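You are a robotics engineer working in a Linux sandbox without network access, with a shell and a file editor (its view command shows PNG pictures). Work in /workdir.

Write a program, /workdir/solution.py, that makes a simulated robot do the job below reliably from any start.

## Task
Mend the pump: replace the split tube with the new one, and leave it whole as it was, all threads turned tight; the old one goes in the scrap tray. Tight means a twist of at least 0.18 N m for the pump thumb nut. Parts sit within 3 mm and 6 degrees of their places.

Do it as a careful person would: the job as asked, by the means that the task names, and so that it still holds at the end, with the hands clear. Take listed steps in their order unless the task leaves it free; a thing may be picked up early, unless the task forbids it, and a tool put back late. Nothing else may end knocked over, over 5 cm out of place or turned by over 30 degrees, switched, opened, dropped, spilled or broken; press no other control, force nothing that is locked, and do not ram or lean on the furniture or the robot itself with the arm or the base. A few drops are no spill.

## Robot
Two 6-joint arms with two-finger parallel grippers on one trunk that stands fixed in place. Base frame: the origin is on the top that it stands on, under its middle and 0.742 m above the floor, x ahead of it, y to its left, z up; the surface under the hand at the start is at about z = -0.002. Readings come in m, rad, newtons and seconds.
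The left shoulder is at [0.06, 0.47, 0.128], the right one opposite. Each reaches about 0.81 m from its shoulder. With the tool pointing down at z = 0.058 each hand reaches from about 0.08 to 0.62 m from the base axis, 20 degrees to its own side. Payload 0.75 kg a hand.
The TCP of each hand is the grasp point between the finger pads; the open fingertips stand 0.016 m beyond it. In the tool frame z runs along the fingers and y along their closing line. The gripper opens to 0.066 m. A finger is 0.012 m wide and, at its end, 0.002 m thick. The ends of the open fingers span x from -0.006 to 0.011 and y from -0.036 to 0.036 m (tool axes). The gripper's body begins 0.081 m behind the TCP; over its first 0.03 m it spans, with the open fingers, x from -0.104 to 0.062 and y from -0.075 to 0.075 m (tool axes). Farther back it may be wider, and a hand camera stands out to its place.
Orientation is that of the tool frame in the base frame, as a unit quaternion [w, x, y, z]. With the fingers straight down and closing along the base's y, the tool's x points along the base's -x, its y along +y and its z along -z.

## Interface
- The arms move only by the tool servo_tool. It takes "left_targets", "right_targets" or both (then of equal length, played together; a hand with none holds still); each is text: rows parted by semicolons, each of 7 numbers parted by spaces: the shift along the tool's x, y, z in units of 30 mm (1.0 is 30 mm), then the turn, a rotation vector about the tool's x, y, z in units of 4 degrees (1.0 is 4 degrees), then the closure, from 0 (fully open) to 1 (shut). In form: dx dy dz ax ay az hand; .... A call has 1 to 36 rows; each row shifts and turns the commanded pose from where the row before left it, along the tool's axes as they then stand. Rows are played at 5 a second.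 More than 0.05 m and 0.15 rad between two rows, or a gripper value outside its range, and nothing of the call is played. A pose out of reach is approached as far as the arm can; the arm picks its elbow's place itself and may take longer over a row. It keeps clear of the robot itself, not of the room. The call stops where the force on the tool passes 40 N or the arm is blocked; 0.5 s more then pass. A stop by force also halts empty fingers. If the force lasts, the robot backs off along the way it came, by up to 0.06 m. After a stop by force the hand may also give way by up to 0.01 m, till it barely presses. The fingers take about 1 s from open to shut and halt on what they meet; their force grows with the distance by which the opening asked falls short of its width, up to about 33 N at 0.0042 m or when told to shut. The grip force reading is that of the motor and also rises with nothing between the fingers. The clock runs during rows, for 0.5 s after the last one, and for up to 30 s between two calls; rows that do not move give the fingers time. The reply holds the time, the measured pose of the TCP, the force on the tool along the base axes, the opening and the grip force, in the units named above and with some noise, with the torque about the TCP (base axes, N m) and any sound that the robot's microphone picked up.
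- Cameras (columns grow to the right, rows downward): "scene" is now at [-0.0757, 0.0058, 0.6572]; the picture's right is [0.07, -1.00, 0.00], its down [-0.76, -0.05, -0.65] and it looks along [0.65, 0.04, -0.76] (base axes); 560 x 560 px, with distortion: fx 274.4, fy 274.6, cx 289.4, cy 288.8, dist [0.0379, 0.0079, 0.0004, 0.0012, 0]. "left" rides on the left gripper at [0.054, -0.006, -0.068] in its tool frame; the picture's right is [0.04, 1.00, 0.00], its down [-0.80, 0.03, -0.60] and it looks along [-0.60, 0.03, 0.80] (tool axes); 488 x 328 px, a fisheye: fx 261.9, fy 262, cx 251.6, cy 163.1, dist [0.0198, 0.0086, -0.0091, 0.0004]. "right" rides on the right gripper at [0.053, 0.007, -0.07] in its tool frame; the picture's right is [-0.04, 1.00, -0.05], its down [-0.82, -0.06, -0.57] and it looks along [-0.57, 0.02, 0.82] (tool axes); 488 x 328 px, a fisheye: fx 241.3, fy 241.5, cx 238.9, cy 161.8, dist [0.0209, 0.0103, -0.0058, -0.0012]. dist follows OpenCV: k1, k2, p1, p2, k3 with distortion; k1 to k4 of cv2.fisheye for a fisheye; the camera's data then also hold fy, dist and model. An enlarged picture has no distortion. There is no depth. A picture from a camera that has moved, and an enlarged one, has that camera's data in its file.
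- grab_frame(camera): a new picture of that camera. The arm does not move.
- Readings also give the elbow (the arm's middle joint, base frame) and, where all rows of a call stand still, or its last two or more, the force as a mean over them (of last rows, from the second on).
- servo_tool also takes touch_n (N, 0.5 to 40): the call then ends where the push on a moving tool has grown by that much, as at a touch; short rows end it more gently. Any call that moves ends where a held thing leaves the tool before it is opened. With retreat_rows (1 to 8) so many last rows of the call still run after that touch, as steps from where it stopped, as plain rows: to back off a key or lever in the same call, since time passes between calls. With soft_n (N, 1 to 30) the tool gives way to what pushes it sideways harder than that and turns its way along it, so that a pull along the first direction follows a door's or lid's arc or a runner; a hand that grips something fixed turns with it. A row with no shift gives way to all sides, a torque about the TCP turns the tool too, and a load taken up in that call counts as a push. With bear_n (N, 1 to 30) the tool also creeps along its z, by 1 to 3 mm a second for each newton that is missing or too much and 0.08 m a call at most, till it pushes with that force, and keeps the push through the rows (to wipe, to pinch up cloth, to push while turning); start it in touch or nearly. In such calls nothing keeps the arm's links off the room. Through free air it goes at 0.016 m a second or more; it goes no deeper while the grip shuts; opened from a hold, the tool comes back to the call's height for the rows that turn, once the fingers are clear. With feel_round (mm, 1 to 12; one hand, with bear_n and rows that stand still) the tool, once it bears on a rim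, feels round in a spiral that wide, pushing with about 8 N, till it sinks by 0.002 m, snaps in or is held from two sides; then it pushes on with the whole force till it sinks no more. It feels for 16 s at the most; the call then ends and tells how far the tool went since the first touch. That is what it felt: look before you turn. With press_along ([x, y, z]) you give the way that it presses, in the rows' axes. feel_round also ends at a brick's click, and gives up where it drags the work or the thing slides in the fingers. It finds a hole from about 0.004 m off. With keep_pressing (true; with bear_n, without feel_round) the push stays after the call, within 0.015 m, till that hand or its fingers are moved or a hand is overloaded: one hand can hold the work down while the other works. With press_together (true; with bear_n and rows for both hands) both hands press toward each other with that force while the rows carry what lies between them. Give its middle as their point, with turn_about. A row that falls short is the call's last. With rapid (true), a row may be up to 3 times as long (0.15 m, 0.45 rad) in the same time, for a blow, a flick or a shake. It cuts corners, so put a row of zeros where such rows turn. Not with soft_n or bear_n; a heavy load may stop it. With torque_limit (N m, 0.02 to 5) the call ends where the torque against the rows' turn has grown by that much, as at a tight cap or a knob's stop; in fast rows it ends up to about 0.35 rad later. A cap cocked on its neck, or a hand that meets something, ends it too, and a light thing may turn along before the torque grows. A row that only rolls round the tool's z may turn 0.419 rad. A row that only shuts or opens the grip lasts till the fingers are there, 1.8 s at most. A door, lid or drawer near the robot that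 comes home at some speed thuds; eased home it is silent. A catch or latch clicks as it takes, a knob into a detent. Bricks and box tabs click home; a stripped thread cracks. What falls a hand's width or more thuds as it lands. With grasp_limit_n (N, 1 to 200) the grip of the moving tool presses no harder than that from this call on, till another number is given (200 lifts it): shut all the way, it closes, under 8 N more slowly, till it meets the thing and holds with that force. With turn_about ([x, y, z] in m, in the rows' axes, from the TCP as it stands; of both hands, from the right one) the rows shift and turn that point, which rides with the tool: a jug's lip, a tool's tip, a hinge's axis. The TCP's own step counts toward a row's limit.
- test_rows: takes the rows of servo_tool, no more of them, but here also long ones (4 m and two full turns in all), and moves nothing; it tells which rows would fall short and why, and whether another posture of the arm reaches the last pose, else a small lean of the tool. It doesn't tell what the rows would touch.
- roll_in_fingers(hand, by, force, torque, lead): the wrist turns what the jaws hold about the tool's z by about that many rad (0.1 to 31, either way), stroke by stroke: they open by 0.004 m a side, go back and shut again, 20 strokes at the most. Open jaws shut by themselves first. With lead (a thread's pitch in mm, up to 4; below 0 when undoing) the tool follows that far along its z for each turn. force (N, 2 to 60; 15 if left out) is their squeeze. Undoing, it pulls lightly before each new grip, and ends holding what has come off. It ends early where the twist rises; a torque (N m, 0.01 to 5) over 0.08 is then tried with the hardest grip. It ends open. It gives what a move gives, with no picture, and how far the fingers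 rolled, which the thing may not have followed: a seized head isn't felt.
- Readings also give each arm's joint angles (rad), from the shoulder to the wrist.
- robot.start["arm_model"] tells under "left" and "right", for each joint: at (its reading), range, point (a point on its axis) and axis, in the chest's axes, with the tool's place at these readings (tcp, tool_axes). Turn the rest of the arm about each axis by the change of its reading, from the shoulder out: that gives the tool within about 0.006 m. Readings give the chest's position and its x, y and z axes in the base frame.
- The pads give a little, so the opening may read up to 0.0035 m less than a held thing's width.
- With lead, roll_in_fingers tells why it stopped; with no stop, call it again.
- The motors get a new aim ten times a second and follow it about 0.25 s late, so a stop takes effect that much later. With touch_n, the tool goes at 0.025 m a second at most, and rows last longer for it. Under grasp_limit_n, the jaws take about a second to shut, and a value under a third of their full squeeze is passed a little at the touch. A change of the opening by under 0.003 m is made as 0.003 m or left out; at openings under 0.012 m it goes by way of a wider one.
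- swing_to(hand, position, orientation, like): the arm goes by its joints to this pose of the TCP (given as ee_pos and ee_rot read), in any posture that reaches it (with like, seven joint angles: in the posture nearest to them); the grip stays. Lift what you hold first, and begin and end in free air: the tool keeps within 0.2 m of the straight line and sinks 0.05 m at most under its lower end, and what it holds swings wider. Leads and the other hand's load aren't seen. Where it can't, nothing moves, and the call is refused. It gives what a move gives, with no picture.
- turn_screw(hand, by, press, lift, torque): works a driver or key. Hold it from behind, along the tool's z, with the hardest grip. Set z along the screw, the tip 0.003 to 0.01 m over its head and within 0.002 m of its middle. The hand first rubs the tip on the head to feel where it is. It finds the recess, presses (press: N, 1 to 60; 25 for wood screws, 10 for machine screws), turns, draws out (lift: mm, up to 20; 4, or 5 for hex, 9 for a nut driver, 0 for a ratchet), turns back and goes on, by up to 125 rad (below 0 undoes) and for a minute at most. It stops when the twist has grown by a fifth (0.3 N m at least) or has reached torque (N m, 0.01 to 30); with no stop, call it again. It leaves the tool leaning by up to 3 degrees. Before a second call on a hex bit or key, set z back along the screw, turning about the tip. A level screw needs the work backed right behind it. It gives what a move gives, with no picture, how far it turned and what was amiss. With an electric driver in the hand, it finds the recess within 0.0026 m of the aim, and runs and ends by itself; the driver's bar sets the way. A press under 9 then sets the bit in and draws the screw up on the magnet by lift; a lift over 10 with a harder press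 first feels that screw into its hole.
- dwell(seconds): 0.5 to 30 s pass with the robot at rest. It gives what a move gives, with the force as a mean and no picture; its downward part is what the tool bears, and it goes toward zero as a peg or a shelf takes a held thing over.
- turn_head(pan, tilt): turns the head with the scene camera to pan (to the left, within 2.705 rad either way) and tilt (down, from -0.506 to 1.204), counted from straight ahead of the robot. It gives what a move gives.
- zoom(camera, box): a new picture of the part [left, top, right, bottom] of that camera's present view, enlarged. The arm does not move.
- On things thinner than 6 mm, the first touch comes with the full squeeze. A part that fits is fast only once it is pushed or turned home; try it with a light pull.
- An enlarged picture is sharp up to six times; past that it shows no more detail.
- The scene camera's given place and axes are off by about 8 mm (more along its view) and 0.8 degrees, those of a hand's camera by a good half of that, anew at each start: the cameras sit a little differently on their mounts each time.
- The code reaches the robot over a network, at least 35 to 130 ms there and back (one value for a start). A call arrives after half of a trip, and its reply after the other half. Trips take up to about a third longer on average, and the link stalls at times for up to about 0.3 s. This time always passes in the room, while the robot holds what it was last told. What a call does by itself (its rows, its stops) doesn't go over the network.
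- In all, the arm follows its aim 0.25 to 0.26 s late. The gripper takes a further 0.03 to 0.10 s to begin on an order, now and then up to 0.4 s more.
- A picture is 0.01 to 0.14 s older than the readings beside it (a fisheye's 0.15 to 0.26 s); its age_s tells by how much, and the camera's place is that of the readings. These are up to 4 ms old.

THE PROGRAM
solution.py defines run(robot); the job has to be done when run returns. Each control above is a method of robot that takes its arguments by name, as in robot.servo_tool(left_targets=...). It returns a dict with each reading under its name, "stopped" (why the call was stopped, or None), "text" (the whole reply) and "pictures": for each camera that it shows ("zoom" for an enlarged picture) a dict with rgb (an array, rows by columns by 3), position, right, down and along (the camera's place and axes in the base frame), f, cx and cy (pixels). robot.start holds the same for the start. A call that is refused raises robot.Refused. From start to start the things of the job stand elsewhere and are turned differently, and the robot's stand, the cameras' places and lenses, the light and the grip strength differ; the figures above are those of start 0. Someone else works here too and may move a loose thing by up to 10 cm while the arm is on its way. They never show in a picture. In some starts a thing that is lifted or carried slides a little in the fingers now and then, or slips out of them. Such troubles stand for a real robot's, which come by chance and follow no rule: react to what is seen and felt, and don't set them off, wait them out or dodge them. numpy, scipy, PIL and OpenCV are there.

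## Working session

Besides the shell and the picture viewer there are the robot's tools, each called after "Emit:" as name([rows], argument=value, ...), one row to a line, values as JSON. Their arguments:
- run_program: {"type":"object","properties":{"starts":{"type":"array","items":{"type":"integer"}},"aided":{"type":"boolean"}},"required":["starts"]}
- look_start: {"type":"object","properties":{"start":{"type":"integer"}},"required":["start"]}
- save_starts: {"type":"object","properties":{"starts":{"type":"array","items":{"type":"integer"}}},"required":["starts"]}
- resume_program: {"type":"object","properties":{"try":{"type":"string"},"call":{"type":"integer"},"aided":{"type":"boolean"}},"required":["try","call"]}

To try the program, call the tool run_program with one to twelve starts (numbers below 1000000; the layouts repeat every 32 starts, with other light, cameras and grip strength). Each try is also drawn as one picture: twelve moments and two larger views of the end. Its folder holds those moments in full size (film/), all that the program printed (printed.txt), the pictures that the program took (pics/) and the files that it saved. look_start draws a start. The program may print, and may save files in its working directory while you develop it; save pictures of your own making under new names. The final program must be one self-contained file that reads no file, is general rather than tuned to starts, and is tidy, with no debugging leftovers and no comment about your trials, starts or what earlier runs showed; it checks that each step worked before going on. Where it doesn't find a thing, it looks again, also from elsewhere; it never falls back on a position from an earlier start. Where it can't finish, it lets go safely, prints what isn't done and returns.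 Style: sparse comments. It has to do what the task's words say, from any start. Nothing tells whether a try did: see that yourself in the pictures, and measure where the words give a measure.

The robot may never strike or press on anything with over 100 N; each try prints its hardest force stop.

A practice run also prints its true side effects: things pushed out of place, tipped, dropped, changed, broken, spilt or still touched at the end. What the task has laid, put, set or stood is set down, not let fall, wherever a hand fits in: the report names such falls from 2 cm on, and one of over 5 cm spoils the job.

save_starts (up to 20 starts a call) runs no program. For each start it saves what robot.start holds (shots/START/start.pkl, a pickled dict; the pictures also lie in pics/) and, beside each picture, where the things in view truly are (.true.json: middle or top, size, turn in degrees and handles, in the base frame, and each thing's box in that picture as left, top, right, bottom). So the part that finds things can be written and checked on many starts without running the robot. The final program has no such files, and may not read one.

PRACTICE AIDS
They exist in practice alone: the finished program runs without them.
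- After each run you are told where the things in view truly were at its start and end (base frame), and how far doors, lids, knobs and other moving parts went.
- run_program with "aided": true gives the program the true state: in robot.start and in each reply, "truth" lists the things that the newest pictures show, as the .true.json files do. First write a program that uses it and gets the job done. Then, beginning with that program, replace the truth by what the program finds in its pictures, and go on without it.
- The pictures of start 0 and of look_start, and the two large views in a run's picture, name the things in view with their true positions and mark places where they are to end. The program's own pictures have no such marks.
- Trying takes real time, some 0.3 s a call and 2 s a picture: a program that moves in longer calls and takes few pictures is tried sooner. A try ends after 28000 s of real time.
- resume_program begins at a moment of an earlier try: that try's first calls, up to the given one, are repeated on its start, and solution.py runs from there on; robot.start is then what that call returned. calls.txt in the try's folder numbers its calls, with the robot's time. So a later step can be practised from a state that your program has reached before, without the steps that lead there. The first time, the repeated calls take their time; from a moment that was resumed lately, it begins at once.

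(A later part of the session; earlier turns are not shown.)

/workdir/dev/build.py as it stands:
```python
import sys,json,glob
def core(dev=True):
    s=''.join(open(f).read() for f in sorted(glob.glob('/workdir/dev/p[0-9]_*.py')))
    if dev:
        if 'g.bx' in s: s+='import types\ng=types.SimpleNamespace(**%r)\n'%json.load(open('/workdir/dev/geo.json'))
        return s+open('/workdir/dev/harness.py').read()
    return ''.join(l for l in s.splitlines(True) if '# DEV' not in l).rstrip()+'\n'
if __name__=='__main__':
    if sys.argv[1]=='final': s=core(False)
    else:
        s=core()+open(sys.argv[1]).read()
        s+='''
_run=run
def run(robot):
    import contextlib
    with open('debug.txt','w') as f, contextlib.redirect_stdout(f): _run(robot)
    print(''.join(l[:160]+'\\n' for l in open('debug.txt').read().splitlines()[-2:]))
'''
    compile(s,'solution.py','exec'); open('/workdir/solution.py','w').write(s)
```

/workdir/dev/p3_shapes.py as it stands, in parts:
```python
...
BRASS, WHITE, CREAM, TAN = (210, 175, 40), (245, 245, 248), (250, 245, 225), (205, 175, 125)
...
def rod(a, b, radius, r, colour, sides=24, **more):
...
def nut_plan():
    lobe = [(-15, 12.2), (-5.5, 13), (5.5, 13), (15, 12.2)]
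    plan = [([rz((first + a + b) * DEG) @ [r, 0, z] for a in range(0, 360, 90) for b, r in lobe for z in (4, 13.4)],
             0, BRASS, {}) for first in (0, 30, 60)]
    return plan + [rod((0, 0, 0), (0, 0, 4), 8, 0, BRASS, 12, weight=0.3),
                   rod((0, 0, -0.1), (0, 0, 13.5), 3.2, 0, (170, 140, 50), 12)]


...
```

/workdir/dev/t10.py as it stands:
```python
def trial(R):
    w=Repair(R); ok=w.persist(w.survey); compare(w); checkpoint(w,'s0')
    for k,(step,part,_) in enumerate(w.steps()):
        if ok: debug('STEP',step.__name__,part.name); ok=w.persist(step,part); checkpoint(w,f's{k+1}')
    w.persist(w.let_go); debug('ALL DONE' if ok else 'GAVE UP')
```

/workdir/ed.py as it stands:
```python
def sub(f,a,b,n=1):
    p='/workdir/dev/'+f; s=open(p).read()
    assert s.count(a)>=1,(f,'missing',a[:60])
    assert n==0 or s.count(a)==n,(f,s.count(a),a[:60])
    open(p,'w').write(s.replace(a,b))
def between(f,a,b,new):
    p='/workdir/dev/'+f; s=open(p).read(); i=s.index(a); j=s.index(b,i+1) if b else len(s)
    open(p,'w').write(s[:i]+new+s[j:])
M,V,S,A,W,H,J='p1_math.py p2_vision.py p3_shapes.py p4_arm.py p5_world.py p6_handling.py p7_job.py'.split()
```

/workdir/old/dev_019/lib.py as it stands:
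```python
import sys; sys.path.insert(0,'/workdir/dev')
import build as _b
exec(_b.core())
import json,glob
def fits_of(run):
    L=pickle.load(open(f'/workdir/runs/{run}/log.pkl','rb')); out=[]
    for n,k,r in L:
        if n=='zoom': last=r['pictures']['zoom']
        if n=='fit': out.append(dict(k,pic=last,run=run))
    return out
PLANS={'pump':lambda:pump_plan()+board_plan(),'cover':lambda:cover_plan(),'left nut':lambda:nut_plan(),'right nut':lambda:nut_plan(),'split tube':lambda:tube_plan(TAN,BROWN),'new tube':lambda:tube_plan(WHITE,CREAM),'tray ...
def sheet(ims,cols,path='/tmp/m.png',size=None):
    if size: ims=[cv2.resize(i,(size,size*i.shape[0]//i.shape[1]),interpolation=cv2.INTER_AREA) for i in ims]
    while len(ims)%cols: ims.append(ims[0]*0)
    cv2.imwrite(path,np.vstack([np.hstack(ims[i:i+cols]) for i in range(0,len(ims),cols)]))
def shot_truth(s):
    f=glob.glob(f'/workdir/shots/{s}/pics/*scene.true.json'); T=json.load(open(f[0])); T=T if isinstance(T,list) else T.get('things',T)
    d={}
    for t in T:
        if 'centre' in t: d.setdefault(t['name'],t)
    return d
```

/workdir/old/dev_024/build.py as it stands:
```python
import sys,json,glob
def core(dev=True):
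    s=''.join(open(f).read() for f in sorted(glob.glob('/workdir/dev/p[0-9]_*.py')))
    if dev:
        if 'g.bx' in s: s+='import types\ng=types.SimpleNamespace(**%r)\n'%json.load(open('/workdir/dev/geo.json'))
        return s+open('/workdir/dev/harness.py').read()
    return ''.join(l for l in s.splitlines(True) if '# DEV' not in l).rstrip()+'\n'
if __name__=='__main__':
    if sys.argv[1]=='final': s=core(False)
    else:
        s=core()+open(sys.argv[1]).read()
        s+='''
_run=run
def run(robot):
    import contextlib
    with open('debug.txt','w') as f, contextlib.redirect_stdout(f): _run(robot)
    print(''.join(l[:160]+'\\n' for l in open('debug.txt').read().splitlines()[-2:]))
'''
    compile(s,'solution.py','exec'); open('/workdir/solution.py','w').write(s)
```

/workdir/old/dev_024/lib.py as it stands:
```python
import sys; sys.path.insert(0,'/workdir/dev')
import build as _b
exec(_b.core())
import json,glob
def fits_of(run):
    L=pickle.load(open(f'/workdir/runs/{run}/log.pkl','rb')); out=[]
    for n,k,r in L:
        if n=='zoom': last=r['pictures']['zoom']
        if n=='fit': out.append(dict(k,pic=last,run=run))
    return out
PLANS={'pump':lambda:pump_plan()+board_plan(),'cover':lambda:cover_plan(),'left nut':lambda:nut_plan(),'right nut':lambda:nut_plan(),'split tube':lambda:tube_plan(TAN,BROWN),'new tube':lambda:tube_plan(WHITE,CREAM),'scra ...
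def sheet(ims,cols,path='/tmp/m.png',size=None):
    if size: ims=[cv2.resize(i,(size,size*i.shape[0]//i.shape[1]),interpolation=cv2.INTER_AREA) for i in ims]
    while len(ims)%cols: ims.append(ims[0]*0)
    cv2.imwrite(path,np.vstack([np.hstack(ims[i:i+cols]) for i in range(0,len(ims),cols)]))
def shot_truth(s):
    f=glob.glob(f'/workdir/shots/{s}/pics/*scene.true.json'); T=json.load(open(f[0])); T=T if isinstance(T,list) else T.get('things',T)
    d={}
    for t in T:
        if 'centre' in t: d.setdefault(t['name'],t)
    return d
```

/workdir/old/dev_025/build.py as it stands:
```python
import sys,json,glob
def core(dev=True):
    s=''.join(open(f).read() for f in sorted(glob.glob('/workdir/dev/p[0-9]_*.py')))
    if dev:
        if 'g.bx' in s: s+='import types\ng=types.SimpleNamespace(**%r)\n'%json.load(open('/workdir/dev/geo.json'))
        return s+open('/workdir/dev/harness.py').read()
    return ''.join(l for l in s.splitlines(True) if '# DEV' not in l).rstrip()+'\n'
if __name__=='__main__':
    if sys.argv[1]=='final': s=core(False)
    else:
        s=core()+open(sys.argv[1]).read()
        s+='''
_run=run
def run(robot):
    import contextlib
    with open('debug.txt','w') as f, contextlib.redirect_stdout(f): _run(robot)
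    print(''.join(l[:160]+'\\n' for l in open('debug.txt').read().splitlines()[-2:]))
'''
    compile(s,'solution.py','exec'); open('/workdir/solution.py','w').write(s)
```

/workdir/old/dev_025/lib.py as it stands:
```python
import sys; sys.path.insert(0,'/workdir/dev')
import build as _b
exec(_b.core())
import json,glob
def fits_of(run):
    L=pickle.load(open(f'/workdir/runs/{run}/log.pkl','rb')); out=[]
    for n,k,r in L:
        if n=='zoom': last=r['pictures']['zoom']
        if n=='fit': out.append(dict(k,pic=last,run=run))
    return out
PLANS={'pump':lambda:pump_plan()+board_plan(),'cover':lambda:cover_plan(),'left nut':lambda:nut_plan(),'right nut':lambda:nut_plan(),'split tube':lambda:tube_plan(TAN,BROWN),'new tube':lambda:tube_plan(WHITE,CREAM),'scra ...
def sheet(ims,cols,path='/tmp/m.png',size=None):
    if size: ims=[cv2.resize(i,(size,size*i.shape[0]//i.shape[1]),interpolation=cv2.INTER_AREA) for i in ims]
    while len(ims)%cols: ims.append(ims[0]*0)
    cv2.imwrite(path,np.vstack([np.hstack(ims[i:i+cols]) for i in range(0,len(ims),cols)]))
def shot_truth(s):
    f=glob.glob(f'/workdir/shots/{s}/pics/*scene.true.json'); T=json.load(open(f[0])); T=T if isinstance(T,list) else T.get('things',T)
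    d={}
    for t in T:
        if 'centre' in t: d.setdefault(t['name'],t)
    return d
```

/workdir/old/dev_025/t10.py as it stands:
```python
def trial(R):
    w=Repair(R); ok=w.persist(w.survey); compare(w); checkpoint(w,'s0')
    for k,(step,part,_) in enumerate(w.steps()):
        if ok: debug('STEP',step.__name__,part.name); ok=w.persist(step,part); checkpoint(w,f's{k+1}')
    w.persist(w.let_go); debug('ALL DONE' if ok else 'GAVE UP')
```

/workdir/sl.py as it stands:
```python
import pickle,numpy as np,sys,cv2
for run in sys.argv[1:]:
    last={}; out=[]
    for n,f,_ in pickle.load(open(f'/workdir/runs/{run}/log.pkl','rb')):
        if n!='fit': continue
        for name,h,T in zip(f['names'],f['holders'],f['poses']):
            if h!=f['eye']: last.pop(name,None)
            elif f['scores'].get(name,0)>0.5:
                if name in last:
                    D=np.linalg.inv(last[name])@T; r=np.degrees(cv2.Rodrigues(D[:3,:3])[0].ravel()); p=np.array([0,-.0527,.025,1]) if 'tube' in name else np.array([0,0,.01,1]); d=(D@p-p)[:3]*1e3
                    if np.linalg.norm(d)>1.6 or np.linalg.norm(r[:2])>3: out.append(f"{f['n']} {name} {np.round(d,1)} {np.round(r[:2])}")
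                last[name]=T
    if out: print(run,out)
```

```bash
cd /workdir; export OMP_NUM_THREADS=1
cat > /tmp/e.py <<'E'
from ed import *
sub(S,"rod((0, 0, 0), (0, 0, 4), 8, 0, BRASS, 12, weight=0.3)","rod((0, 0, 0), (0, 0, 4), 9.35, 0, BRASS, 16, weight=0.3)")
sub(S,"(0, 0, 13.5), 3.2, 0,","(0, 0, 13.5), 2.9, 0,")
E
PYTHONPATH=. python3 /tmp/e.py; time python3 dev/fall_test.py 028 all
```

```text
0 100 cover: False err [1. 1. 4.] yaw -94/-94 tilt 0/0 scores [0.82] cpu 1
1 100 split tube: False err [-1.  1.  5.] yaw -94/-94 tilt 0/0 scores [0.91] cpu 1
2 100 new tube: False err [ 0. -2.  5.] yaw 103/103 tilt 0/0 scores [0.83] cpu 1
3 100 cover: True err [ 0. -0.  7.] yaw -94/-94 tilt 24/23 scores [0.84, 0.06] cpu 5
4 104 cover: False err [ 3. -1.  6.] yaw -73/-73 tilt 0/0 scores [0.8] cpu 1
5 104 split tube: False err [-0.  3.  7.] yaw -170/-170 tilt 0/0 scores [0.51, 0.51, 0.45, 0.14] cpu 11
6 104 new tube: True err [-1.  0.  3.] yaw -133/-133 tilt 27/27 scores [0.81, 0.81, 0.5, 0.36] cpu 10
7 104 cover: True err [0. 0. 5.] yaw -74/-75 tilt 7/7 scores [0.78, 0.43, 0.37, 0.36] cpu 6
8 104 left nut: False err [ 3. -1.  6.] yaw 126/-159 tilt 0/0 scores [0.78, 0.76, 0.76, 0.72] cpu 15
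9 104 right nut: True err [0. 0. 5.] yaw 108/-89 tilt 56/57 scores [0.8, 0.77, 0.48, 0.44] cpu 14
10 107 cover: False err [6. 0. 5.] yaw -97/-97 tilt 0/0 scores [0.82] cpu 1
11 107 split tube: True err [ 3. -0.  7.] yaw -95/-95 tilt 15/15 scores [0.64, 0.63, 0.63, 0.27] cpu 11
12 96 cover: False err [8. 1. 5.] yaw -77/-77 tilt 0/0 scores [0.99] cpu 1
13 96 split tube: True err [  7.   2. -12.] yaw -97/-97 tilt 44/44 scores [0.79, 0.28, 0.26, 0.21] cpu 12
14 97 cover: True err [-4.  2.  4.] yaw -96/-96 tilt 0/0 scores [0.93] cpu 5
15 97 split tube: True err [-3.  2.  1.] yaw -104/-104 tilt 22/23 scores [0.88, 0.84, 0.81, 0.81] cpu 11
16 97 new tube: True err [-5.  2.  5.] yaw -96/-96 tilt 2/3 scores [0.88, 0.85] cpu 10
17 97 cover: True err [-4.  2.  3.] yaw -96/-97 tilt 8/7 scores [0.96] cpu 5
18 97 left nut: False err [-0.  2.  4.] yaw 71/26 tilt 0/0 scores [0.97, 0.96, 0.95, 0.94] cpu 16
19 97 right nut: False err [-0.  2.  4.] yaw 153/18 tilt 0/180 scores [0.92, 0.92, 0.91, 0.91] cpu 15
20 99 cover: True err [ 5. -3.  5.] yaw -83/-82 tilt 0/0 scores [0.91, 0.25] cpu 5
21 99 split tube: True err [ 4. -3.  7.] yaw -83/-82 tilt 12/12 scores [0.65, 0.62, 0.22, 0.16] cpu 9
real	1m28.332s
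user	2m46.162s
sys	0m1.018s
```

```bash
cd /workdir; export OMP_NUM_THREADS=1; time python3 dev/plan_test.py; cat dev/t13.py; cat dr.py; cat rep.sh
```

```text
16 [(('cover', '1'), 400), (('left nut', '1'), 123), (('left nut', '2'), 5), (('new tube', '1'), 375), (('new tube', '2'), 25), (('right nut', '1'), 127), (('right nut', '2'), 1)] max cpu 3.3
# drops injected by the harness
import random
def trial(R):
    rng=random.Random(int(R.start['left_ee_pos'][0]*1e4+R.start['left_wrist_force'][0]*10)+SEED)
    w=Repair(R) if 'CK' not in globals() else restore(CK); S=dict(left=None,part=None,on=False)
    send,lift,release,find,feel=Arm.send,Handling.lift,Handling.release,Handling.find,Handling.feel_in
    def send2(arm,aims,**o):
        p=S['part']
        if S['on'] and S['left'] is not None and p.holder is arm:
            if len(aims)>=S['left']:
                n,S['left'],S['on']=S['left'],None,False
                send(arm,list(aims)[:n],**o); debug('DROP',p.name,'at',(inv(w.pump.pose())@p.pose())[:3,3]*1e3)
                arm.grip(arm.gap()+0.006); arm.grip(arm.gap()+0.004); arm.rise(0.025); arm.grip(0); truth(TRUE[p.name]); raise Trouble('DROPPED')
            S['left']-=len(aims)
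        return send(arm,aims,**o)
    def lift2(s,p): S['on']=True; return lift(s,p)
    def release2(s,*a): S['on']=False; return release(s,*a)
    def feel2(s,*a): S['on']=False; return feel(s,*a)
    def find2(s,p):
        try: find(s,p)
        except Trouble: raise RuntimeError('NOT FOUND '+p.name)
        debug('FOUND',p.name,p.askew,apply(p.pose(),p.middle)*1e3,'yaw %.0f tilt %.0f'%(yaw_of(p.pose())/DEG,tilt_of(p.pose())/DEG)); truth(TRUE[p.name])
    tiles=World.tiles
    Arm.send,Handling.lift,Handling.release,Handling.find,Handling.feel_in=send2,lift2,release2,find2,feel2
    ok=True
    if 'CK' not in globals(): ok=w.persist(w.survey); checkpoint(w,'s0')
    World.tiles=lambda s,n:tiles(s,n)[:4]
    for k,(step,part,_) in list(enumerate(w.steps()))[globals().get('FIRST',0):globals().get('LAST',8)]:
        S.update(part=part,left=rng.randint(8,30) if k>=2 else None,on=False)
        if ok: debug('STEP',step.__name__,part.name); ok=w.persist(step,part); checkpoint(w,f's{k+1}')
    w.persist(w.let_go); debug('ALL DONE' if ok else 'GAVE UP')
SEED=0
import sys,re,glob
for f in sorted(glob.glob(f'/workdir/runs/{sys.argv[1]}*/debug.txt')):
    print('==',f.split('/')[-2]); L=open(f).read().split('\n'); on=False
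    for i,l in enumerate(L):
        l=re.sub(r' +',' ',l); l=re.sub(r'(\d)\.\d?(?=[ \]])',r'\1',l)
        if ' DROP ' in l:
            on=True; m=next((m for m in L[i:] if 'TRUTH' in m),'xxx []'); t=eval(m[m.index(' [',3):])
            print(re.sub(r' \d+s\]',']',l),'->',[([round(1e3*x) for x in a[0]],int(a[1]),a[2]) for a in t])
        elif on and ' FOUND ' in l: print('   ',l.split('FOUND')[1])
        elif l.startswith('Setback') and 'DROPPED' not in l: print('    !',l[9:70])
        elif 'GAVE UP' in l or 'ALL DONE' in l or 'Error' in l: print('   ',l[:80])
#!/bin/bash
cd /workdir; R=$(cd runs; ls -d $1*)
grep Setback runs/$1*/debug.txt | sed 's/runs\///; s/debug.txt:Setback://; s/; the commanded.*//' | cut -c1-130; python3 mv.py $R | grep -v '\[\]$'; python3 sl.py $R
for r in $R; do echo -n "${r#*start}: $(awk '/STEP/{if(s)printf "%d/%d ",a,i; s=($0~/put_/); a=0;i=0} /aligned/{a++} /inserted/{i++} END{printf "%d/%d",a,i}' runs/$r/debug.txt); "; done; echo
real	0m59.155s
user	1m52.398s
sys	0m1.188s
```

```bash
cd /workdir; export OMP_NUM_THREADS=1; cp -r dev old/dev_028b; python3 dev/build.py dev/t10.py; python3 dev/fall_test.py 028 19 18 8 9; df -h /workdir | tail -1
```

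```text
19 97 right nut: False err [-0.  2.  4.] yaw 153/18 tilt 0/180 scores [0.92, 0.92, 0.91, 0.91] cpu 16
18 97 left nut: False err [-0.  2.  4.] yaw 71/26 tilt 0/0 scores [0.97, 0.96, 0.95, 0.94] cpu 17
8 104 left nut: False err [ 3. -1.  6.] yaw 126/-159 tilt 0/0 scores [0.78, 0.76, 0.76, 0.72] cpu 15
9 104 right nut: True err [0. 0. 5.] yaw 108/-89 tilt 56/57 scores [0.8, 0.77, 0.48, 0.44] cpu 14
/dev/vda        252G   14G   68G  17% /
```

View /tmp/m.png

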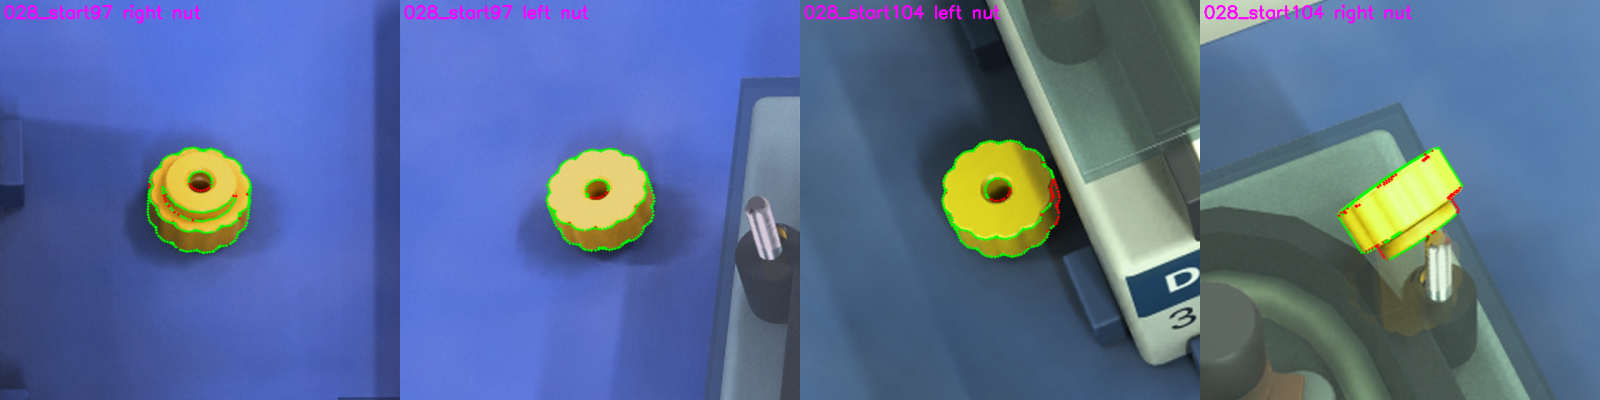

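Emit:
run_program(starts=[128,129,130,131,133,134,136,137,140,141,142,143], aided=true)

```text
start 128: the program ran to its end; ended at 1116 s after 629 calls; force stops 0; side effects: none; picture: runs/029_start128/film.png
truly, at the start (base frame, m): pump rotor middle [0.316, 0.021, 0.068], turned -77.0 degrees; new tube middle [0.318, 0.197, 0.024], turned -75.0 degrees; pump cover middle [0.312, 0.02, 0.088], turned -77.0 degrees; pump thumb nut middle [0.3, 0.071, 0.09], turned -77.0 degrees; pump thumb nut middle [0.324, -0.03, 0.091], turned 3.0 degrees; split tube middle [0.296, 0.017, 0.075], turned -77.0 degrees; scrap tray top [0.396, -0.193, 0.013], turned 95.0 degrees; detergent pump middle [0.312, 0.021, 0.053], turned -77.0 degrees; detergent pump board middle [0.33, 0.025, 0.009], turned -77.0 degrees; scrap tray middle [0.396, -0.193, 0.021], turned 95.0 degrees; detergent pump leaflet middle [0.597, 0.032, 0.13], turned -77.0 degrees
truly, at the end (base frame, m): pump rotor middle [0.316, 0.021, 0.068], turned -78.0 degrees; new tube middle [0.295, 0.016, 0.075], turned -78.0 degrees; pump cover middle [0.312, 0.02, 0.088], turned -77.0 degrees; pump thumb nut middle [0.301, 0.072, 0.09], turned 106.0 degrees; pump thumb nut middle [0.323, -0.03, 0.09], turned -166.0 degrees; split tube middle [0.397, -0.191, 0.028], turned -175.0 degrees; scrap tray top [0.396, -0.193, 0.013], turned 95.0 degrees; scrap tray middle [0.396, -0.193, 0.021], turned 95.0 degrees; detergent pump middle [0.312, 0.021, 0.053], turned -78.0 degrees; detergent pump board middle [0.33, 0.025, 0.009], turned -77.0 degrees
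[629 1116s] ALL DONE
[629 1116s] real time 1657 cpu 48

start 129: the program ran to its end; ended at 1048 s after 614 calls; force stops 0; side effects: none; picture: runs/029_start129/film.png
truly, at the start (base frame, m): pump rotor middle [0.316, 0.015, 0.067], turned -96.0 degrees; new tube middle [0.41, 0.138, 0.023], turned 27.0 degrees; pump cover middle [0.311, 0.016, 0.087], turned -96.0 degrees; pump thumb nut middle [0.318, 0.067, 0.089], turned -96.0 degrees; pump thumb nut middle [0.306, -0.036, 0.09], turned -5.0 degrees; split tube middle [0.295, 0.017, 0.074], turned -96.0 degrees; scrap tray top [0.299, -0.236, 0.012], turned 79.0 degrees; scrap tray middle [0.299, -0.236, 0.02], turned 79.0 degrees; detergent pump middle [0.312, 0.016, 0.052], turned -96.0 degrees; detergent pump board middle [0.33, 0.013, 0.008], turned -96.0 degrees; detergent pump leaflet middle [0.581, -0.022, 0.129], turned -96.0 degrees
truly, at the end (base frame, m): pump rotor middle [0.316, 0.015, 0.067], turned -97.0 degrees; new tube middle [0.296, 0.017, 0.074], turned -97.0 degrees; pump cover middle [0.312, 0.015, 0.087], turned -97.0 degrees; pump thumb nut middle [0.318, 0.067, 0.089], turned -156.0 degrees; pump thumb nut middle [0.305, -0.036, 0.089], turned -102.0 degrees; split tube middle [0.302, -0.232, 0.027], turned -101.0 degrees; scrap tray top [0.299, -0.236, 0.012], turned 79.0 degrees; scrap tray middle [0.299, -0.236, 0.02], turned 79.0 degrees; detergent pump middle [0.312, 0.015, 0.052], turned -97.0 degrees; detergent pump board middle [0.33, 0.013, 0.008], turned -96.0 degrees
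[614 1048s] ALL DONE
[614 1048s] real time 1594 cpu 45

start 130: the program ran to its end; ended at 1037 s after 564 calls; force stops 0; side effects: none; picture: runs/029_start130/film.png
truly, at the start (base frame, m): pump rotor middle [0.235, -0.031, 0.07], turned -81.0 degrees; new tube middle [0.227, 0.175, 0.024], turned 52.0 degrees; pump cover middle [0.23, -0.031, 0.09], turned -81.0 degrees; pump thumb nut middle [0.223, 0.022, 0.092], turned -81.0 degrees; pump thumb nut middle [0.239, -0.084, 0.093], turned 107.0 degrees; split tube middle [0.214, -0.034, 0.077], turned -81.0 degrees; scrap tray top [0.288, -0.286, 0.013], turned 108.0 degrees; detergent pump middle [0.231, -0.031, 0.055], turned -81.0 degrees; detergent pump board middle [0.25, -0.028, 0.009], turned -81.0 degrees; detergent pump leaflet middle [0.507, 0.001, 0.13], turned -84.0 degrees; scrap tray middle [0.288, -0.286, 0.021], turned 108.0 degrees
truly, at the end (base frame, m): pump rotor middle [0.235, -0.03, 0.07], turned -82.0 degrees; new tube middle [0.213, -0.034, 0.077], turned -82.0 degrees; pump cover middle [0.231, -0.031, 0.09], turned -82.0 degrees; pump thumb nut middle [0.223, 0.022, 0.092], turned -37.0 degrees; pump thumb nut middle [0.239, -0.084, 0.092], turned 111.0 degrees; split tube middle [0.289, -0.283, 0.028], turned -162.0 degrees; scrap tray top [0.288, -0.286, 0.013], turned 108.0 degrees; scrap tray middle [0.288, -0.286, 0.021], turned 108.0 degrees; detergent pump middle [0.231, -0.031, 0.055], turned -82.0 degrees; detergent pump board middle [0.25, -0.028, 0.009], turned -81.0 degrees; detergent pump leaflet middle [0.507, 0.001, 0.13], turned -84.0 degrees
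[564 1037s] ALL DONE
[564 1037s] real time 1581 cpu 43

start 131: the program ran to its end; ended at 1104 s after 616 calls; force stops 0; side effects: none; picture: runs/029_start131/film.png
truly, at the start (base frame, m): pump rotor middle [0.312, -0.037, 0.07], turned -83.0 degrees; new tube middle [0.311, 0.107, 0.025], turned -171.0 degrees; pump cover middle [0.307, -0.037, 0.091], turned -83.0 degrees; pump thumb nut middle [0.301, 0.016, 0.093], turned -83.0 degrees; pump thumb nut middle [0.314, -0.09, 0.093], turned -83.0 degrees; split tube middle [0.29, -0.039, 0.077], turned -83.0 degrees; scrap tray top [0.356, -0.28, 0.013], turned 4.0 degrees; detergent pump middle [0.307, -0.037, 0.055], turned -83.0 degrees; scrap tray middle [0.356, -0.28, 0.022], turned 4.0 degrees; detergent pump board middle [0.326, -0.035, 0.009], turned -83.0 degrees; detergent pump leaflet middle [0.583, 0.096, 0.131], turned -85.0 degrees
truly, at the end (base frame, m): pump rotor middle [0.312, -0.036, 0.07], turned -84.0 degrees; new tube middle [0.292, -0.039, 0.077], turned -83.0 degrees; pump cover middle [0.309, -0.036, 0.091], turned -83.0 degrees; pump thumb nut middle [0.302, 0.017, 0.093], turned 18.0 degrees; pump thumb nut middle [0.315, -0.089, 0.093], turned -41.0 degrees; split tube middle [0.359, -0.277, 0.029], turned -176.0 degrees; scrap tray top [0.357, -0.279, 0.013], turned 4.0 degrees; scrap tray middle [0.357, -0.279, 0.022], turned 4.0 degrees; detergent pump middle [0.308, -0.036, 0.055], turned -83.0 degrees; detergent pump board middle [0.327, -0.034, 0.009], turned -83.0 degrees; detergent pump leaflet middle [0.583, 0.096, 0.131], turned -85.0 degrees
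[616 1104s] ALL DONE
[616 1104s] real time 1699 cpu 50

start 133: the program ran to its end; ended at 1140 s after 652 calls; force stops 0; side effects: none; picture: runs/029_start133/film.png
truly, at the start (base frame, m): pump rotor middle [0.329, -0.031, 0.064], turned -81.0 degrees; new tube middle [0.28, 0.175, 0.019], turned 22.0 degrees; pump cover middle [0.325, -0.032, 0.084], turned -81.0 degrees; pump thumb nut middle [0.316, 0.02, 0.086], turned 43.0 degrees; pump thumb nut middle [0.334, -0.083, 0.087], turned 62.0 degrees; split tube middle [0.308, -0.034, 0.071], turned -81.0 degrees; scrap tray top [0.378, -0.26, 0.008], turned -163.0 degrees; detergent pump middle [0.325, -0.032, 0.049], turned -81.0 degrees; scrap tray middle [0.378, -0.26, 0.017], turned -163.0 degrees; detergent pump board middle [0.343, -0.029, 0.004], turned -81.0 degrees; detergent pump leaflet middle [0.59, 0.075, 0.126], turned -80.0 degrees
truly, at the end (base frame, m): pump rotor middle [0.331, -0.029, 0.064], turned -81.0 degrees; new tube middle [0.31, -0.033, 0.071], turned -81.0 degrees; pump cover middle [0.326, -0.029, 0.084], turned -81.0 degrees; pump thumb nut middle [0.318, 0.022, 0.086], turned -179.0 degrees; pump thumb nut middle [0.334, -0.082, 0.086], turned -64.0 degrees; split tube middle [0.381, -0.256, 0.023], turned -163.0 degrees; scrap tray top [0.38, -0.259, 0.008], turned -163.0 degrees; scrap tray middle [0.38, -0.259, 0.017], turned -163.0 degrees; detergent pump middle [0.326, -0.03, 0.049], turned -81.0 degrees; detergent pump board middle [0.345, -0.027, 0.004], turned -81.0 degrees; detergent pump leaflet middle [0.59, 0.075, 0.126], turned -80.0 degrees
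[652 1140s] ALL DONE
[652 1140s] real time 1726 cpu 49

start 134: the program ran to its end; ended at 1173 s after 629 calls; force stops 1, the hardest at 41 N; side effects: none; picture: runs/029_start134/film.png
truly, at the start (base frame, m): pump rotor middle [0.222, -0.003, 0.07], turned -85.0 degrees; new tube middle [0.201, 0.223, 0.025], turned -61.0 degrees; pump cover middle [0.217, -0.003, 0.09], turned -85.0 degrees; pump thumb nut middle [0.213, 0.049, 0.092], turned -85.0 degrees; pump thumb nut middle [0.222, -0.056, 0.092], turned -85.0 degrees; split tube middle [0.201, -0.005, 0.077], turned -85.0 degrees; scrap tray top [0.248, -0.248, 0.013], turned 95.0 degrees; scrap tray middle [0.248, -0.248, 0.022], turned 95.0 degrees; detergent pump middle [0.218, -0.003, 0.055], turned -85.0 degrees; detergent pump leaflet middle [0.512, -0.057, 0.131], turned -86.0 degrees; detergent pump board middle [0.237, -0.002, 0.009], turned -85.0 degrees
truly, at the end (base frame, m): pump rotor middle [0.224, -0.004, 0.07], turned -86.0 degrees; new tube middle [0.203, -0.007, 0.077], turned -86.0 degrees; pump cover middle [0.22, -0.006, 0.09], turned -86.0 degrees; pump thumb nut middle [0.216, 0.048, 0.092], turned 158.0 degrees; pump thumb nut middle [0.224, -0.058, 0.092], turned 69.0 degrees; split tube middle [0.256, -0.239, 0.029], turned -84.0 degrees; scrap tray top [0.25, -0.247, 0.013], turned 95.0 degrees; scrap tray middle [0.25, -0.247, 0.022], turned 95.0 degrees; detergent pump middle [0.22, -0.005, 0.055], turned -86.0 degrees; detergent pump leaflet middle [0.512, -0.057, 0.131], turned -86.0 degrees; detergent pump board middle [0.239, -0.003, 0.009], turned -85.0 degrees
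[629 1173s] ALL DONE
[629 1173s] real time 1808 cpu 48

start 136: the program ran to its end; ended at 1111 s after 614 calls; force stops 0; side effects: none; picture: runs/029_start136/film.png
truly, at the start (base frame, m): pump rotor middle [0.252, -0.014, 0.071], turned -76.0 degrees; new tube middle [0.215, 0.101, 0.024], turned 115.0 degrees; pump cover middle [0.248, -0.016, 0.092], turned -76.0 degrees; pump thumb nut middle [0.235, 0.038, 0.095], turned 78.0 degrees; pump thumb nut middle [0.261, -0.069, 0.096], turned 140.0 degrees; split tube middle [0.231, -0.02, 0.078], turned -76.0 degrees; scrap tray top [0.32, -0.274, 0.012], turned 99.0 degrees; detergent pump middle [0.248, -0.015, 0.055], turned -76.0 degrees; scrap tray middle [0.32, -0.274, 0.021], turned 99.0 degrees; detergent pump board middle [0.267, -0.011, 0.008], turned -76.0 degrees; detergent pump leaflet middle [0.54, -0.026, 0.129], turned -76.0 degrees
truly, at the end (base frame, m): pump rotor middle [0.253, -0.014, 0.071], turned -76.0 degrees; new tube middle [0.232, -0.018, 0.078], turned -77.0 degrees; pump cover middle [0.249, -0.014, 0.092], turned -77.0 degrees; pump thumb nut middle [0.236, 0.039, 0.094], turned 102.0 degrees; pump thumb nut middle [0.261, -0.068, 0.094], turned 162.0 degrees; split tube middle [0.325, -0.275, 0.028], turned -171.0 degrees; scrap tray top [0.321, -0.273, 0.012], turned 99.0 degrees; scrap tray middle [0.321, -0.273, 0.021], turned 99.0 degrees; detergent pump middle [0.249, -0.015, 0.055], turned -77.0 degrees; detergent pump board middle [0.268, -0.01, 0.008], turned -76.0 degrees; detergent pump leaflet middle [0.54, -0.026, 0.129], turned -76.0 degrees
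[614 1111s] ALL DONE
[614 1111s] real time 1756 cpu 48

start 137: the program ran to its end; ended at 1082 s after 647 calls; force stops 0; side effects: none; picture: runs/029_start137/film.png
truly, at the start (base frame, m): pump rotor middle [0.321, -0.04, 0.073], turned -77.0 degrees; new tube middle [0.307, 0.19, 0.027], turned -76.0 degrees; pump cover middle [0.316, -0.041, 0.094], turned -77.0 degrees; pump thumb nut middle [0.305, 0.012, 0.096], turned -2.0 degrees; pump thumb nut middle [0.328, -0.094, 0.096], turned -77.0 degrees; split tube middle [0.3, -0.045, 0.08], turned -77.0 degrees; scrap tray top [0.374, -0.299, 0.015], turned 113.0 degrees; detergent pump middle [0.317, -0.041, 0.058], turned -77.0 degrees; detergent pump leaflet middle [0.563, 0.088, 0.132], turned -79.0 degrees; detergent pump board middle [0.336, -0.037, 0.011], turned -77.0 degrees; scrap tray middle [0.374, -0.299, 0.024], turned 113.0 degrees
truly, at the end (base frame, m): pump rotor middle [0.321, -0.04, 0.073], turned -78.0 degrees; new tube middle [0.3, -0.045, 0.08], turned -78.0 degrees; pump cover middle [0.317, -0.04, 0.094], turned -78.0 degrees; pump thumb nut middle [0.305, 0.012, 0.096], turned 113.0 degrees; pump thumb nut middle [0.328, -0.094, 0.096], turned -36.0 degrees; split tube middle [0.377, -0.297, 0.031], turned -157.0 degrees; scrap tray top [0.374, -0.299, 0.015], turned 113.0 degrees; scrap tray middle [0.374, -0.299, 0.024], turned 113.0 degrees; detergent pump middle [0.317, -0.041, 0.058], turned -78.0 degrees; detergent pump board middle [0.336, -0.037, 0.011], turned -77.0 degrees; detergent pump leaflet middle [0.563, 0.088, 0.132], turned -79.0 degrees
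[647 1082s] ALL DONE
[647 1082s] real time 1671 cpu 57

start 140: the program ran to its end; ended at 1089 s after 618 calls; force stops 0; side effects: none; picture: runs/029_start140/film.png
truly, at the start (base frame, m): pump rotor middle [0.304, -0.053, 0.069], turned -83.0 degrees; new tube middle [0.369, 0.184, 0.022], turned -13.0 degrees; pump cover middle [0.299, -0.054, 0.09], turned -83.0 degrees; pump thumb nut middle [0.293, 0.001, 0.093], turned 179.0 degrees; pump thumb nut middle [0.306, -0.108, 0.092], turned -83.0 degrees; split tube middle [0.282, -0.056, 0.076], turned -83.0 degrees; scrap tray top [0.346, -0.284, 0.01], turned 101.0 degrees; detergent pump middle [0.3, -0.054, 0.053], turned -83.0 degrees; detergent pump board middle [0.319, -0.051, 0.006], turned -83.0 degrees; detergent pump leaflet middle [0.574, 0.055, 0.127], turned -82.0 degrees; scrap tray middle [0.346, -0.284, 0.019], turned 101.0 degrees
truly, at the end (base frame, m): pump rotor middle [0.305, -0.053, 0.069], turned -84.0 degrees; new tube middle [0.283, -0.056, 0.076], turned -84.0 degrees; pump cover middle [0.3, -0.053, 0.09], turned -84.0 degrees; pump thumb nut middle [0.294, 0.001, 0.092], turned 178.0 degrees; pump thumb nut middle [0.306, -0.108, 0.092], turned -4.0 degrees; split tube middle [0.347, -0.283, 0.026], turned -169.0 degrees; scrap tray top [0.346, -0.283, 0.01], turned 101.0 degrees; scrap tray middle [0.346, -0.283, 0.019], turned 101.0 degrees; detergent pump middle [0.3, -0.054, 0.053], turned -84.0 degrees; detergent pump board middle [0.319, -0.051, 0.006], turned -83.0 degrees; detergent pump leaflet middle [0.574, 0.055, 0.127], turned -82.0 degrees
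[618 1089s] ALL DONE
[618 1089s] real time 1638 cpu 47

start 141: the program ran to its end; ended at 1206 s after 664 calls; force stops 0; side effects: none; picture: runs/029_start141/film.png
truly, at the start (base frame, m): pump rotor middle [0.327, 0.041, 0.069], turned -87.0 degrees; new tube middle [0.416, 0.202, 0.021], turned 2.0 degrees; pump cover middle [0.322, 0.041, 0.09], turned -87.0 degrees; pump thumb nut middle [0.319, 0.096, 0.092], turned -87.0 degrees; pump thumb nut middle [0.325, -0.015, 0.092], turned -87.0 degrees; split tube middle [0.304, 0.04, 0.076], turned -87.0 degrees; scrap tray top [0.324, -0.222, 0.01], turned 88.0 degrees; scrap tray middle [0.324, -0.222, 0.018], turned 88.0 degrees; detergent pump middle [0.322, 0.041, 0.053], turned -87.0 degrees; detergent pump board middle [0.342, 0.042, 0.006], turned -87.0 degrees; detergent pump leaflet middle [0.606, 0.022, 0.126], turned -83.0 degrees
truly, at the end (base frame, m): pump rotor middle [0.327, 0.042, 0.069], turned -88.0 degrees; new tube middle [0.305, 0.041, 0.076], turned -88.0 degrees; pump cover middle [0.323, 0.041, 0.09], turned -88.0 degrees; pump thumb nut middle [0.321, 0.098, 0.092], turned -4.0 degrees; pump thumb nut middle [0.325, -0.013, 0.092], turned -160.0 degrees; split tube middle [0.328, -0.214, 0.025], turned -92.0 degrees; scrap tray top [0.324, -0.22, 0.01], turned 88.0 degrees; scrap tray middle [0.324, -0.22, 0.018], turned 88.0 degrees; detergent pump middle [0.323, 0.042, 0.053], turned -88.0 degrees; detergent pump board middle [0.343, 0.043, 0.006], turned -87.0 degrees
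[664 1206s] ALL DONE
[664 1206s] real time 1828 cpu 52

start 142: the program ran to its end; ended at 1105 s after 623 calls; force stops 0; side effects: none; picture: runs/029_start142/film.png
truly, at the start (base frame, m): pump rotor middle [0.313, -0.04, 0.065], turned -80.0 degrees; new tube middle [0.275, 0.179, 0.019], turned 157.0 degrees; pump cover middle [0.308, -0.041, 0.086], turned -80.0 degrees; pump thumb nut middle [0.299, 0.013, 0.089], turned 150.0 degrees; pump thumb nut middle [0.318, -0.094, 0.088], turned -80.0 degrees; split tube middle [0.291, -0.043, 0.072], turned -80.0 degrees; scrap tray top [0.37, -0.292, 0.007], turned 109.0 degrees; detergent pump middle [0.308, -0.04, 0.05], turned -80.0 degrees; scrap tray middle [0.37, -0.292, 0.016], turned 109.0 degrees; detergent pump board middle [0.327, -0.037, 0.003], turned -80.0 degrees; detergent pump leaflet middle [0.568, 0.018, 0.124], turned -79.0 degrees
truly, at the end (base frame, m): pump rotor middle [0.315, -0.042, 0.065], turned -81.0 degrees; new tube middle [0.294, -0.047, 0.072], turned -81.0 degrees; pump cover middle [0.311, -0.043, 0.086], turned -81.0 degrees; pump thumb nut middle [0.302, 0.01, 0.088], turned 135.0 degrees; pump thumb nut middle [0.319, -0.097, 0.088], turned 106.0 degrees; split tube middle [0.373, -0.293, 0.023], turned -161.0 degrees; scrap tray top [0.373, -0.295, 0.007], turned 109.0 degrees; scrap tray middle [0.373, -0.295, 0.016], turned 109.0 degrees; detergent pump middle [0.31, -0.043, 0.05], turned -81.0 degrees; detergent pump board middle [0.329, -0.04, 0.003], turned -80.0 degrees
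[623 1105s] ALL DONE
[623 1105s] real time 1714 cpu 51

start 143: the program ran to its end; ended at 1089 s after 629 calls; force stops 0; side effects: none; picture: runs/029_start143/film.png
truly, at the start (base frame, m): pump rotor middle [0.212, -0.032, 0.072], turned -78.0 degrees; new tube middle [0.234, 0.188, 0.026], turned -140.0 degrees; pump cover middle [0.208, -0.033, 0.093], turned -78.0 degrees; pump thumb nut middle [0.197, 0.02, 0.095], turned 73.0 degrees; pump thumb nut middle [0.219, -0.085, 0.095], turned -78.0 degrees; split tube middle [0.191, -0.036, 0.079], turned -78.0 degrees; scrap tray top [0.281, -0.282, 0.015], turned 113.0 degrees; detergent pump leaflet middle [0.491, -0.056, 0.132], turned -81.0 degrees; scrap tray middle [0.281, -0.282, 0.023], turned 113.0 degrees; detergent pump middle [0.208, -0.033, 0.057], turned -78.0 degrees; detergent pump board middle [0.227, -0.029, 0.011], turned -78.0 degrees
truly, at the end (base frame, m): pump rotor middle [0.213, -0.032, 0.072], turned -78.0 degrees; new tube middle [0.192, -0.037, 0.079], turned -78.0 degrees; pump cover middle [0.208, -0.032, 0.093], turned -78.0 degrees; pump thumb nut middle [0.197, 0.02, 0.095], turned 80.0 degrees; pump thumb nut middle [0.219, -0.085, 0.095], turned 108.0 degrees; split tube middle [0.285, -0.28, 0.03], turned -156.0 degrees; scrap tray top [0.282, -0.281, 0.015], turned 113.0 degrees; scrap tray middle [0.282, -0.281, 0.023], turned 113.0 degrees; detergent pump middle [0.208, -0.033, 0.057], turned -78.0 degrees; detergent pump board middle [0.227, -0.028, 0.011], turned -78.0 degrees; detergent pump leaflet middle [0.491, -0.056, 0.132], turned -81.0 degrees
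[629 1089s] ALL DONE
[629 1089s] real time 1716 cpu 46
```

```bash
cd /workdir; export OMP_NUM_THREADS=1; ./rep.sh 029; python3 tg.py $(cd runs; ls -d 029*) | cut -c1-200; grep -n STOPPED runs/029_start134/debug.txt | grep -v "torque grew" | cut -c1-250
```

```text
029_start131/ the left camera does not make out the pump.
029_start134/ the right arm stopped: stopped in row 32 (right hand): the force on the tool passed its limit at 41 N (the readings 
029_start140/ the right arm stopped: stopped in row 1 (right hand): the held thing left the tool
029_start141/ the fingers do not get clear of the cover.
029_start142/ the right arm stopped: stopped in row 6 (right hand): the held thing left the tool
029_start142 ['205 pump cover [-117, -51, -99] dyaw -4 tilt 10']
029_start128 ['137 cover [-0.1 -0.1 -2.9] [ 0. -0.]']
029_start131 ['120 split tube [ 0.2  0.2 -1.8] [-1. -1.]']
029_start133 ['120 split tube [ 0.2 -0.2 -1.9] [-1. -1.]', '155 cover [ 0.4  0.8 -1.5] [1. 1.]']
029_start136 ['129 new tube [2.6 0.1 1.3] [ 1. -4.]', '134 new tube [-3.1 -0.7 -3.3] [ -0. -12.]']
029_start140 ['104 cover [-0.2  0.1 -3.4] [-0.  0.]']
029_start142 ['165 cover [-0.   0.  -6.8] [-0.  0.]']
128: 1/2 1/1 1/1 1/1; 129: 1/1 1/1 1/2 1/1; 130: 1/1 1/2 1/1 1/1; 131: 1/5 1/1 1/1 1/1; 133: 1/3 1/2 1/1 1/1; 134: 1/5 1/1 1/1 1/1; 136: 2/6 1/2 1/1 1/1; 137: 1/5 1/1 1/2 1/1; 140: 1/1 1/1 1/1 1/1; 141: 1/1 1/1 1/1 1/1; 142: 1/5 1/1 1/1 1/1; 143: 2/7 1/1 1/1 1/1; 
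start128 l 11+-2 r 8+-2 
  l 33N | -4>12/11! 41 | -3>1/1! 44 
  r 33N | -7>13/8! 37 | -6>1/0! 41
start129 l 8+-3 r 9+-3 
  l 33N | -8>1/0! 36 | 3>1/1! 42 
  r 33N | 5>5/5! 50 | 7>1/0! 50
start130 l 10+-2 r 10+-2 
  l 33N | -1>13/9! 42 | 0>1/1! 41 
  r 33N | 2>13/13! 42 | -9>1/1! 47
start131 l 7+-2 r 9+-2 
  l 32N | -3>13/13! 44 | 7>1/1! 41 
  r 33N | -7>1/0! 37 | -7>1/1! 44
start133 l 9+-2 r 10+-2 
  l 33N | 2>3/3! 38 | 0>1/1! 45 
  r 33N | 4>2/2! 44 | 3>1/1! 45
start134 l 11+-1 r 8+-2 
  l 33N | 3>11/4! 42 | 3>1/0! 50 
  r 33N | 1>14/14! 36 | -4>1/1! 42
start136 l 6+-2 r 12+-3 
  l 33N | -6>12/11! 43 | 13>6/5! 46 
  r 33N | 0>15/15 40 40 | -1>1/0! 47
start137 l 8+-3 r 11+-2 
  l 33N | 2>9/9! 45 | -6>1/0! 42 
  r 33N | 4>15/15 39 46 | -2>1/1! 37
start140 r 7+-2 
  r 33N | -4>14/9! 37 | 3>0/0! 40 
  r 33N | -4>15/15 37 38 | -7>1/1! 38 | 3>1/0! 40
start141 l 11+-2 r 11+-3 
  l 30N | 2>6/4! 38 | 0>1/1! 45 
  r 30N | 14>15/15 40 37 | 11>15/5 43 56 | 10>1/1! 57
start142 l 10+-2 r 10+-3 
  l 33N | -4>1/0! 52 | 1>1/1! 61 
  r 33N | 2>12/6! 48 | 5>1/1! 48
start143 l 9+-2 r 8+-2 
  l 33N | -12>15/10 32 30 | 3>4/1! 46 | 2>1/0! 45 
  r 33N | -5>3/3! 40 | -4>1/1! 42
631:[593 1101s] STOPPED servo_tool stopped in row 32 (right hand): the force on the tool passed its limit at 41 N (the readings are from after the stop); the commanded pose is now the measured one
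```

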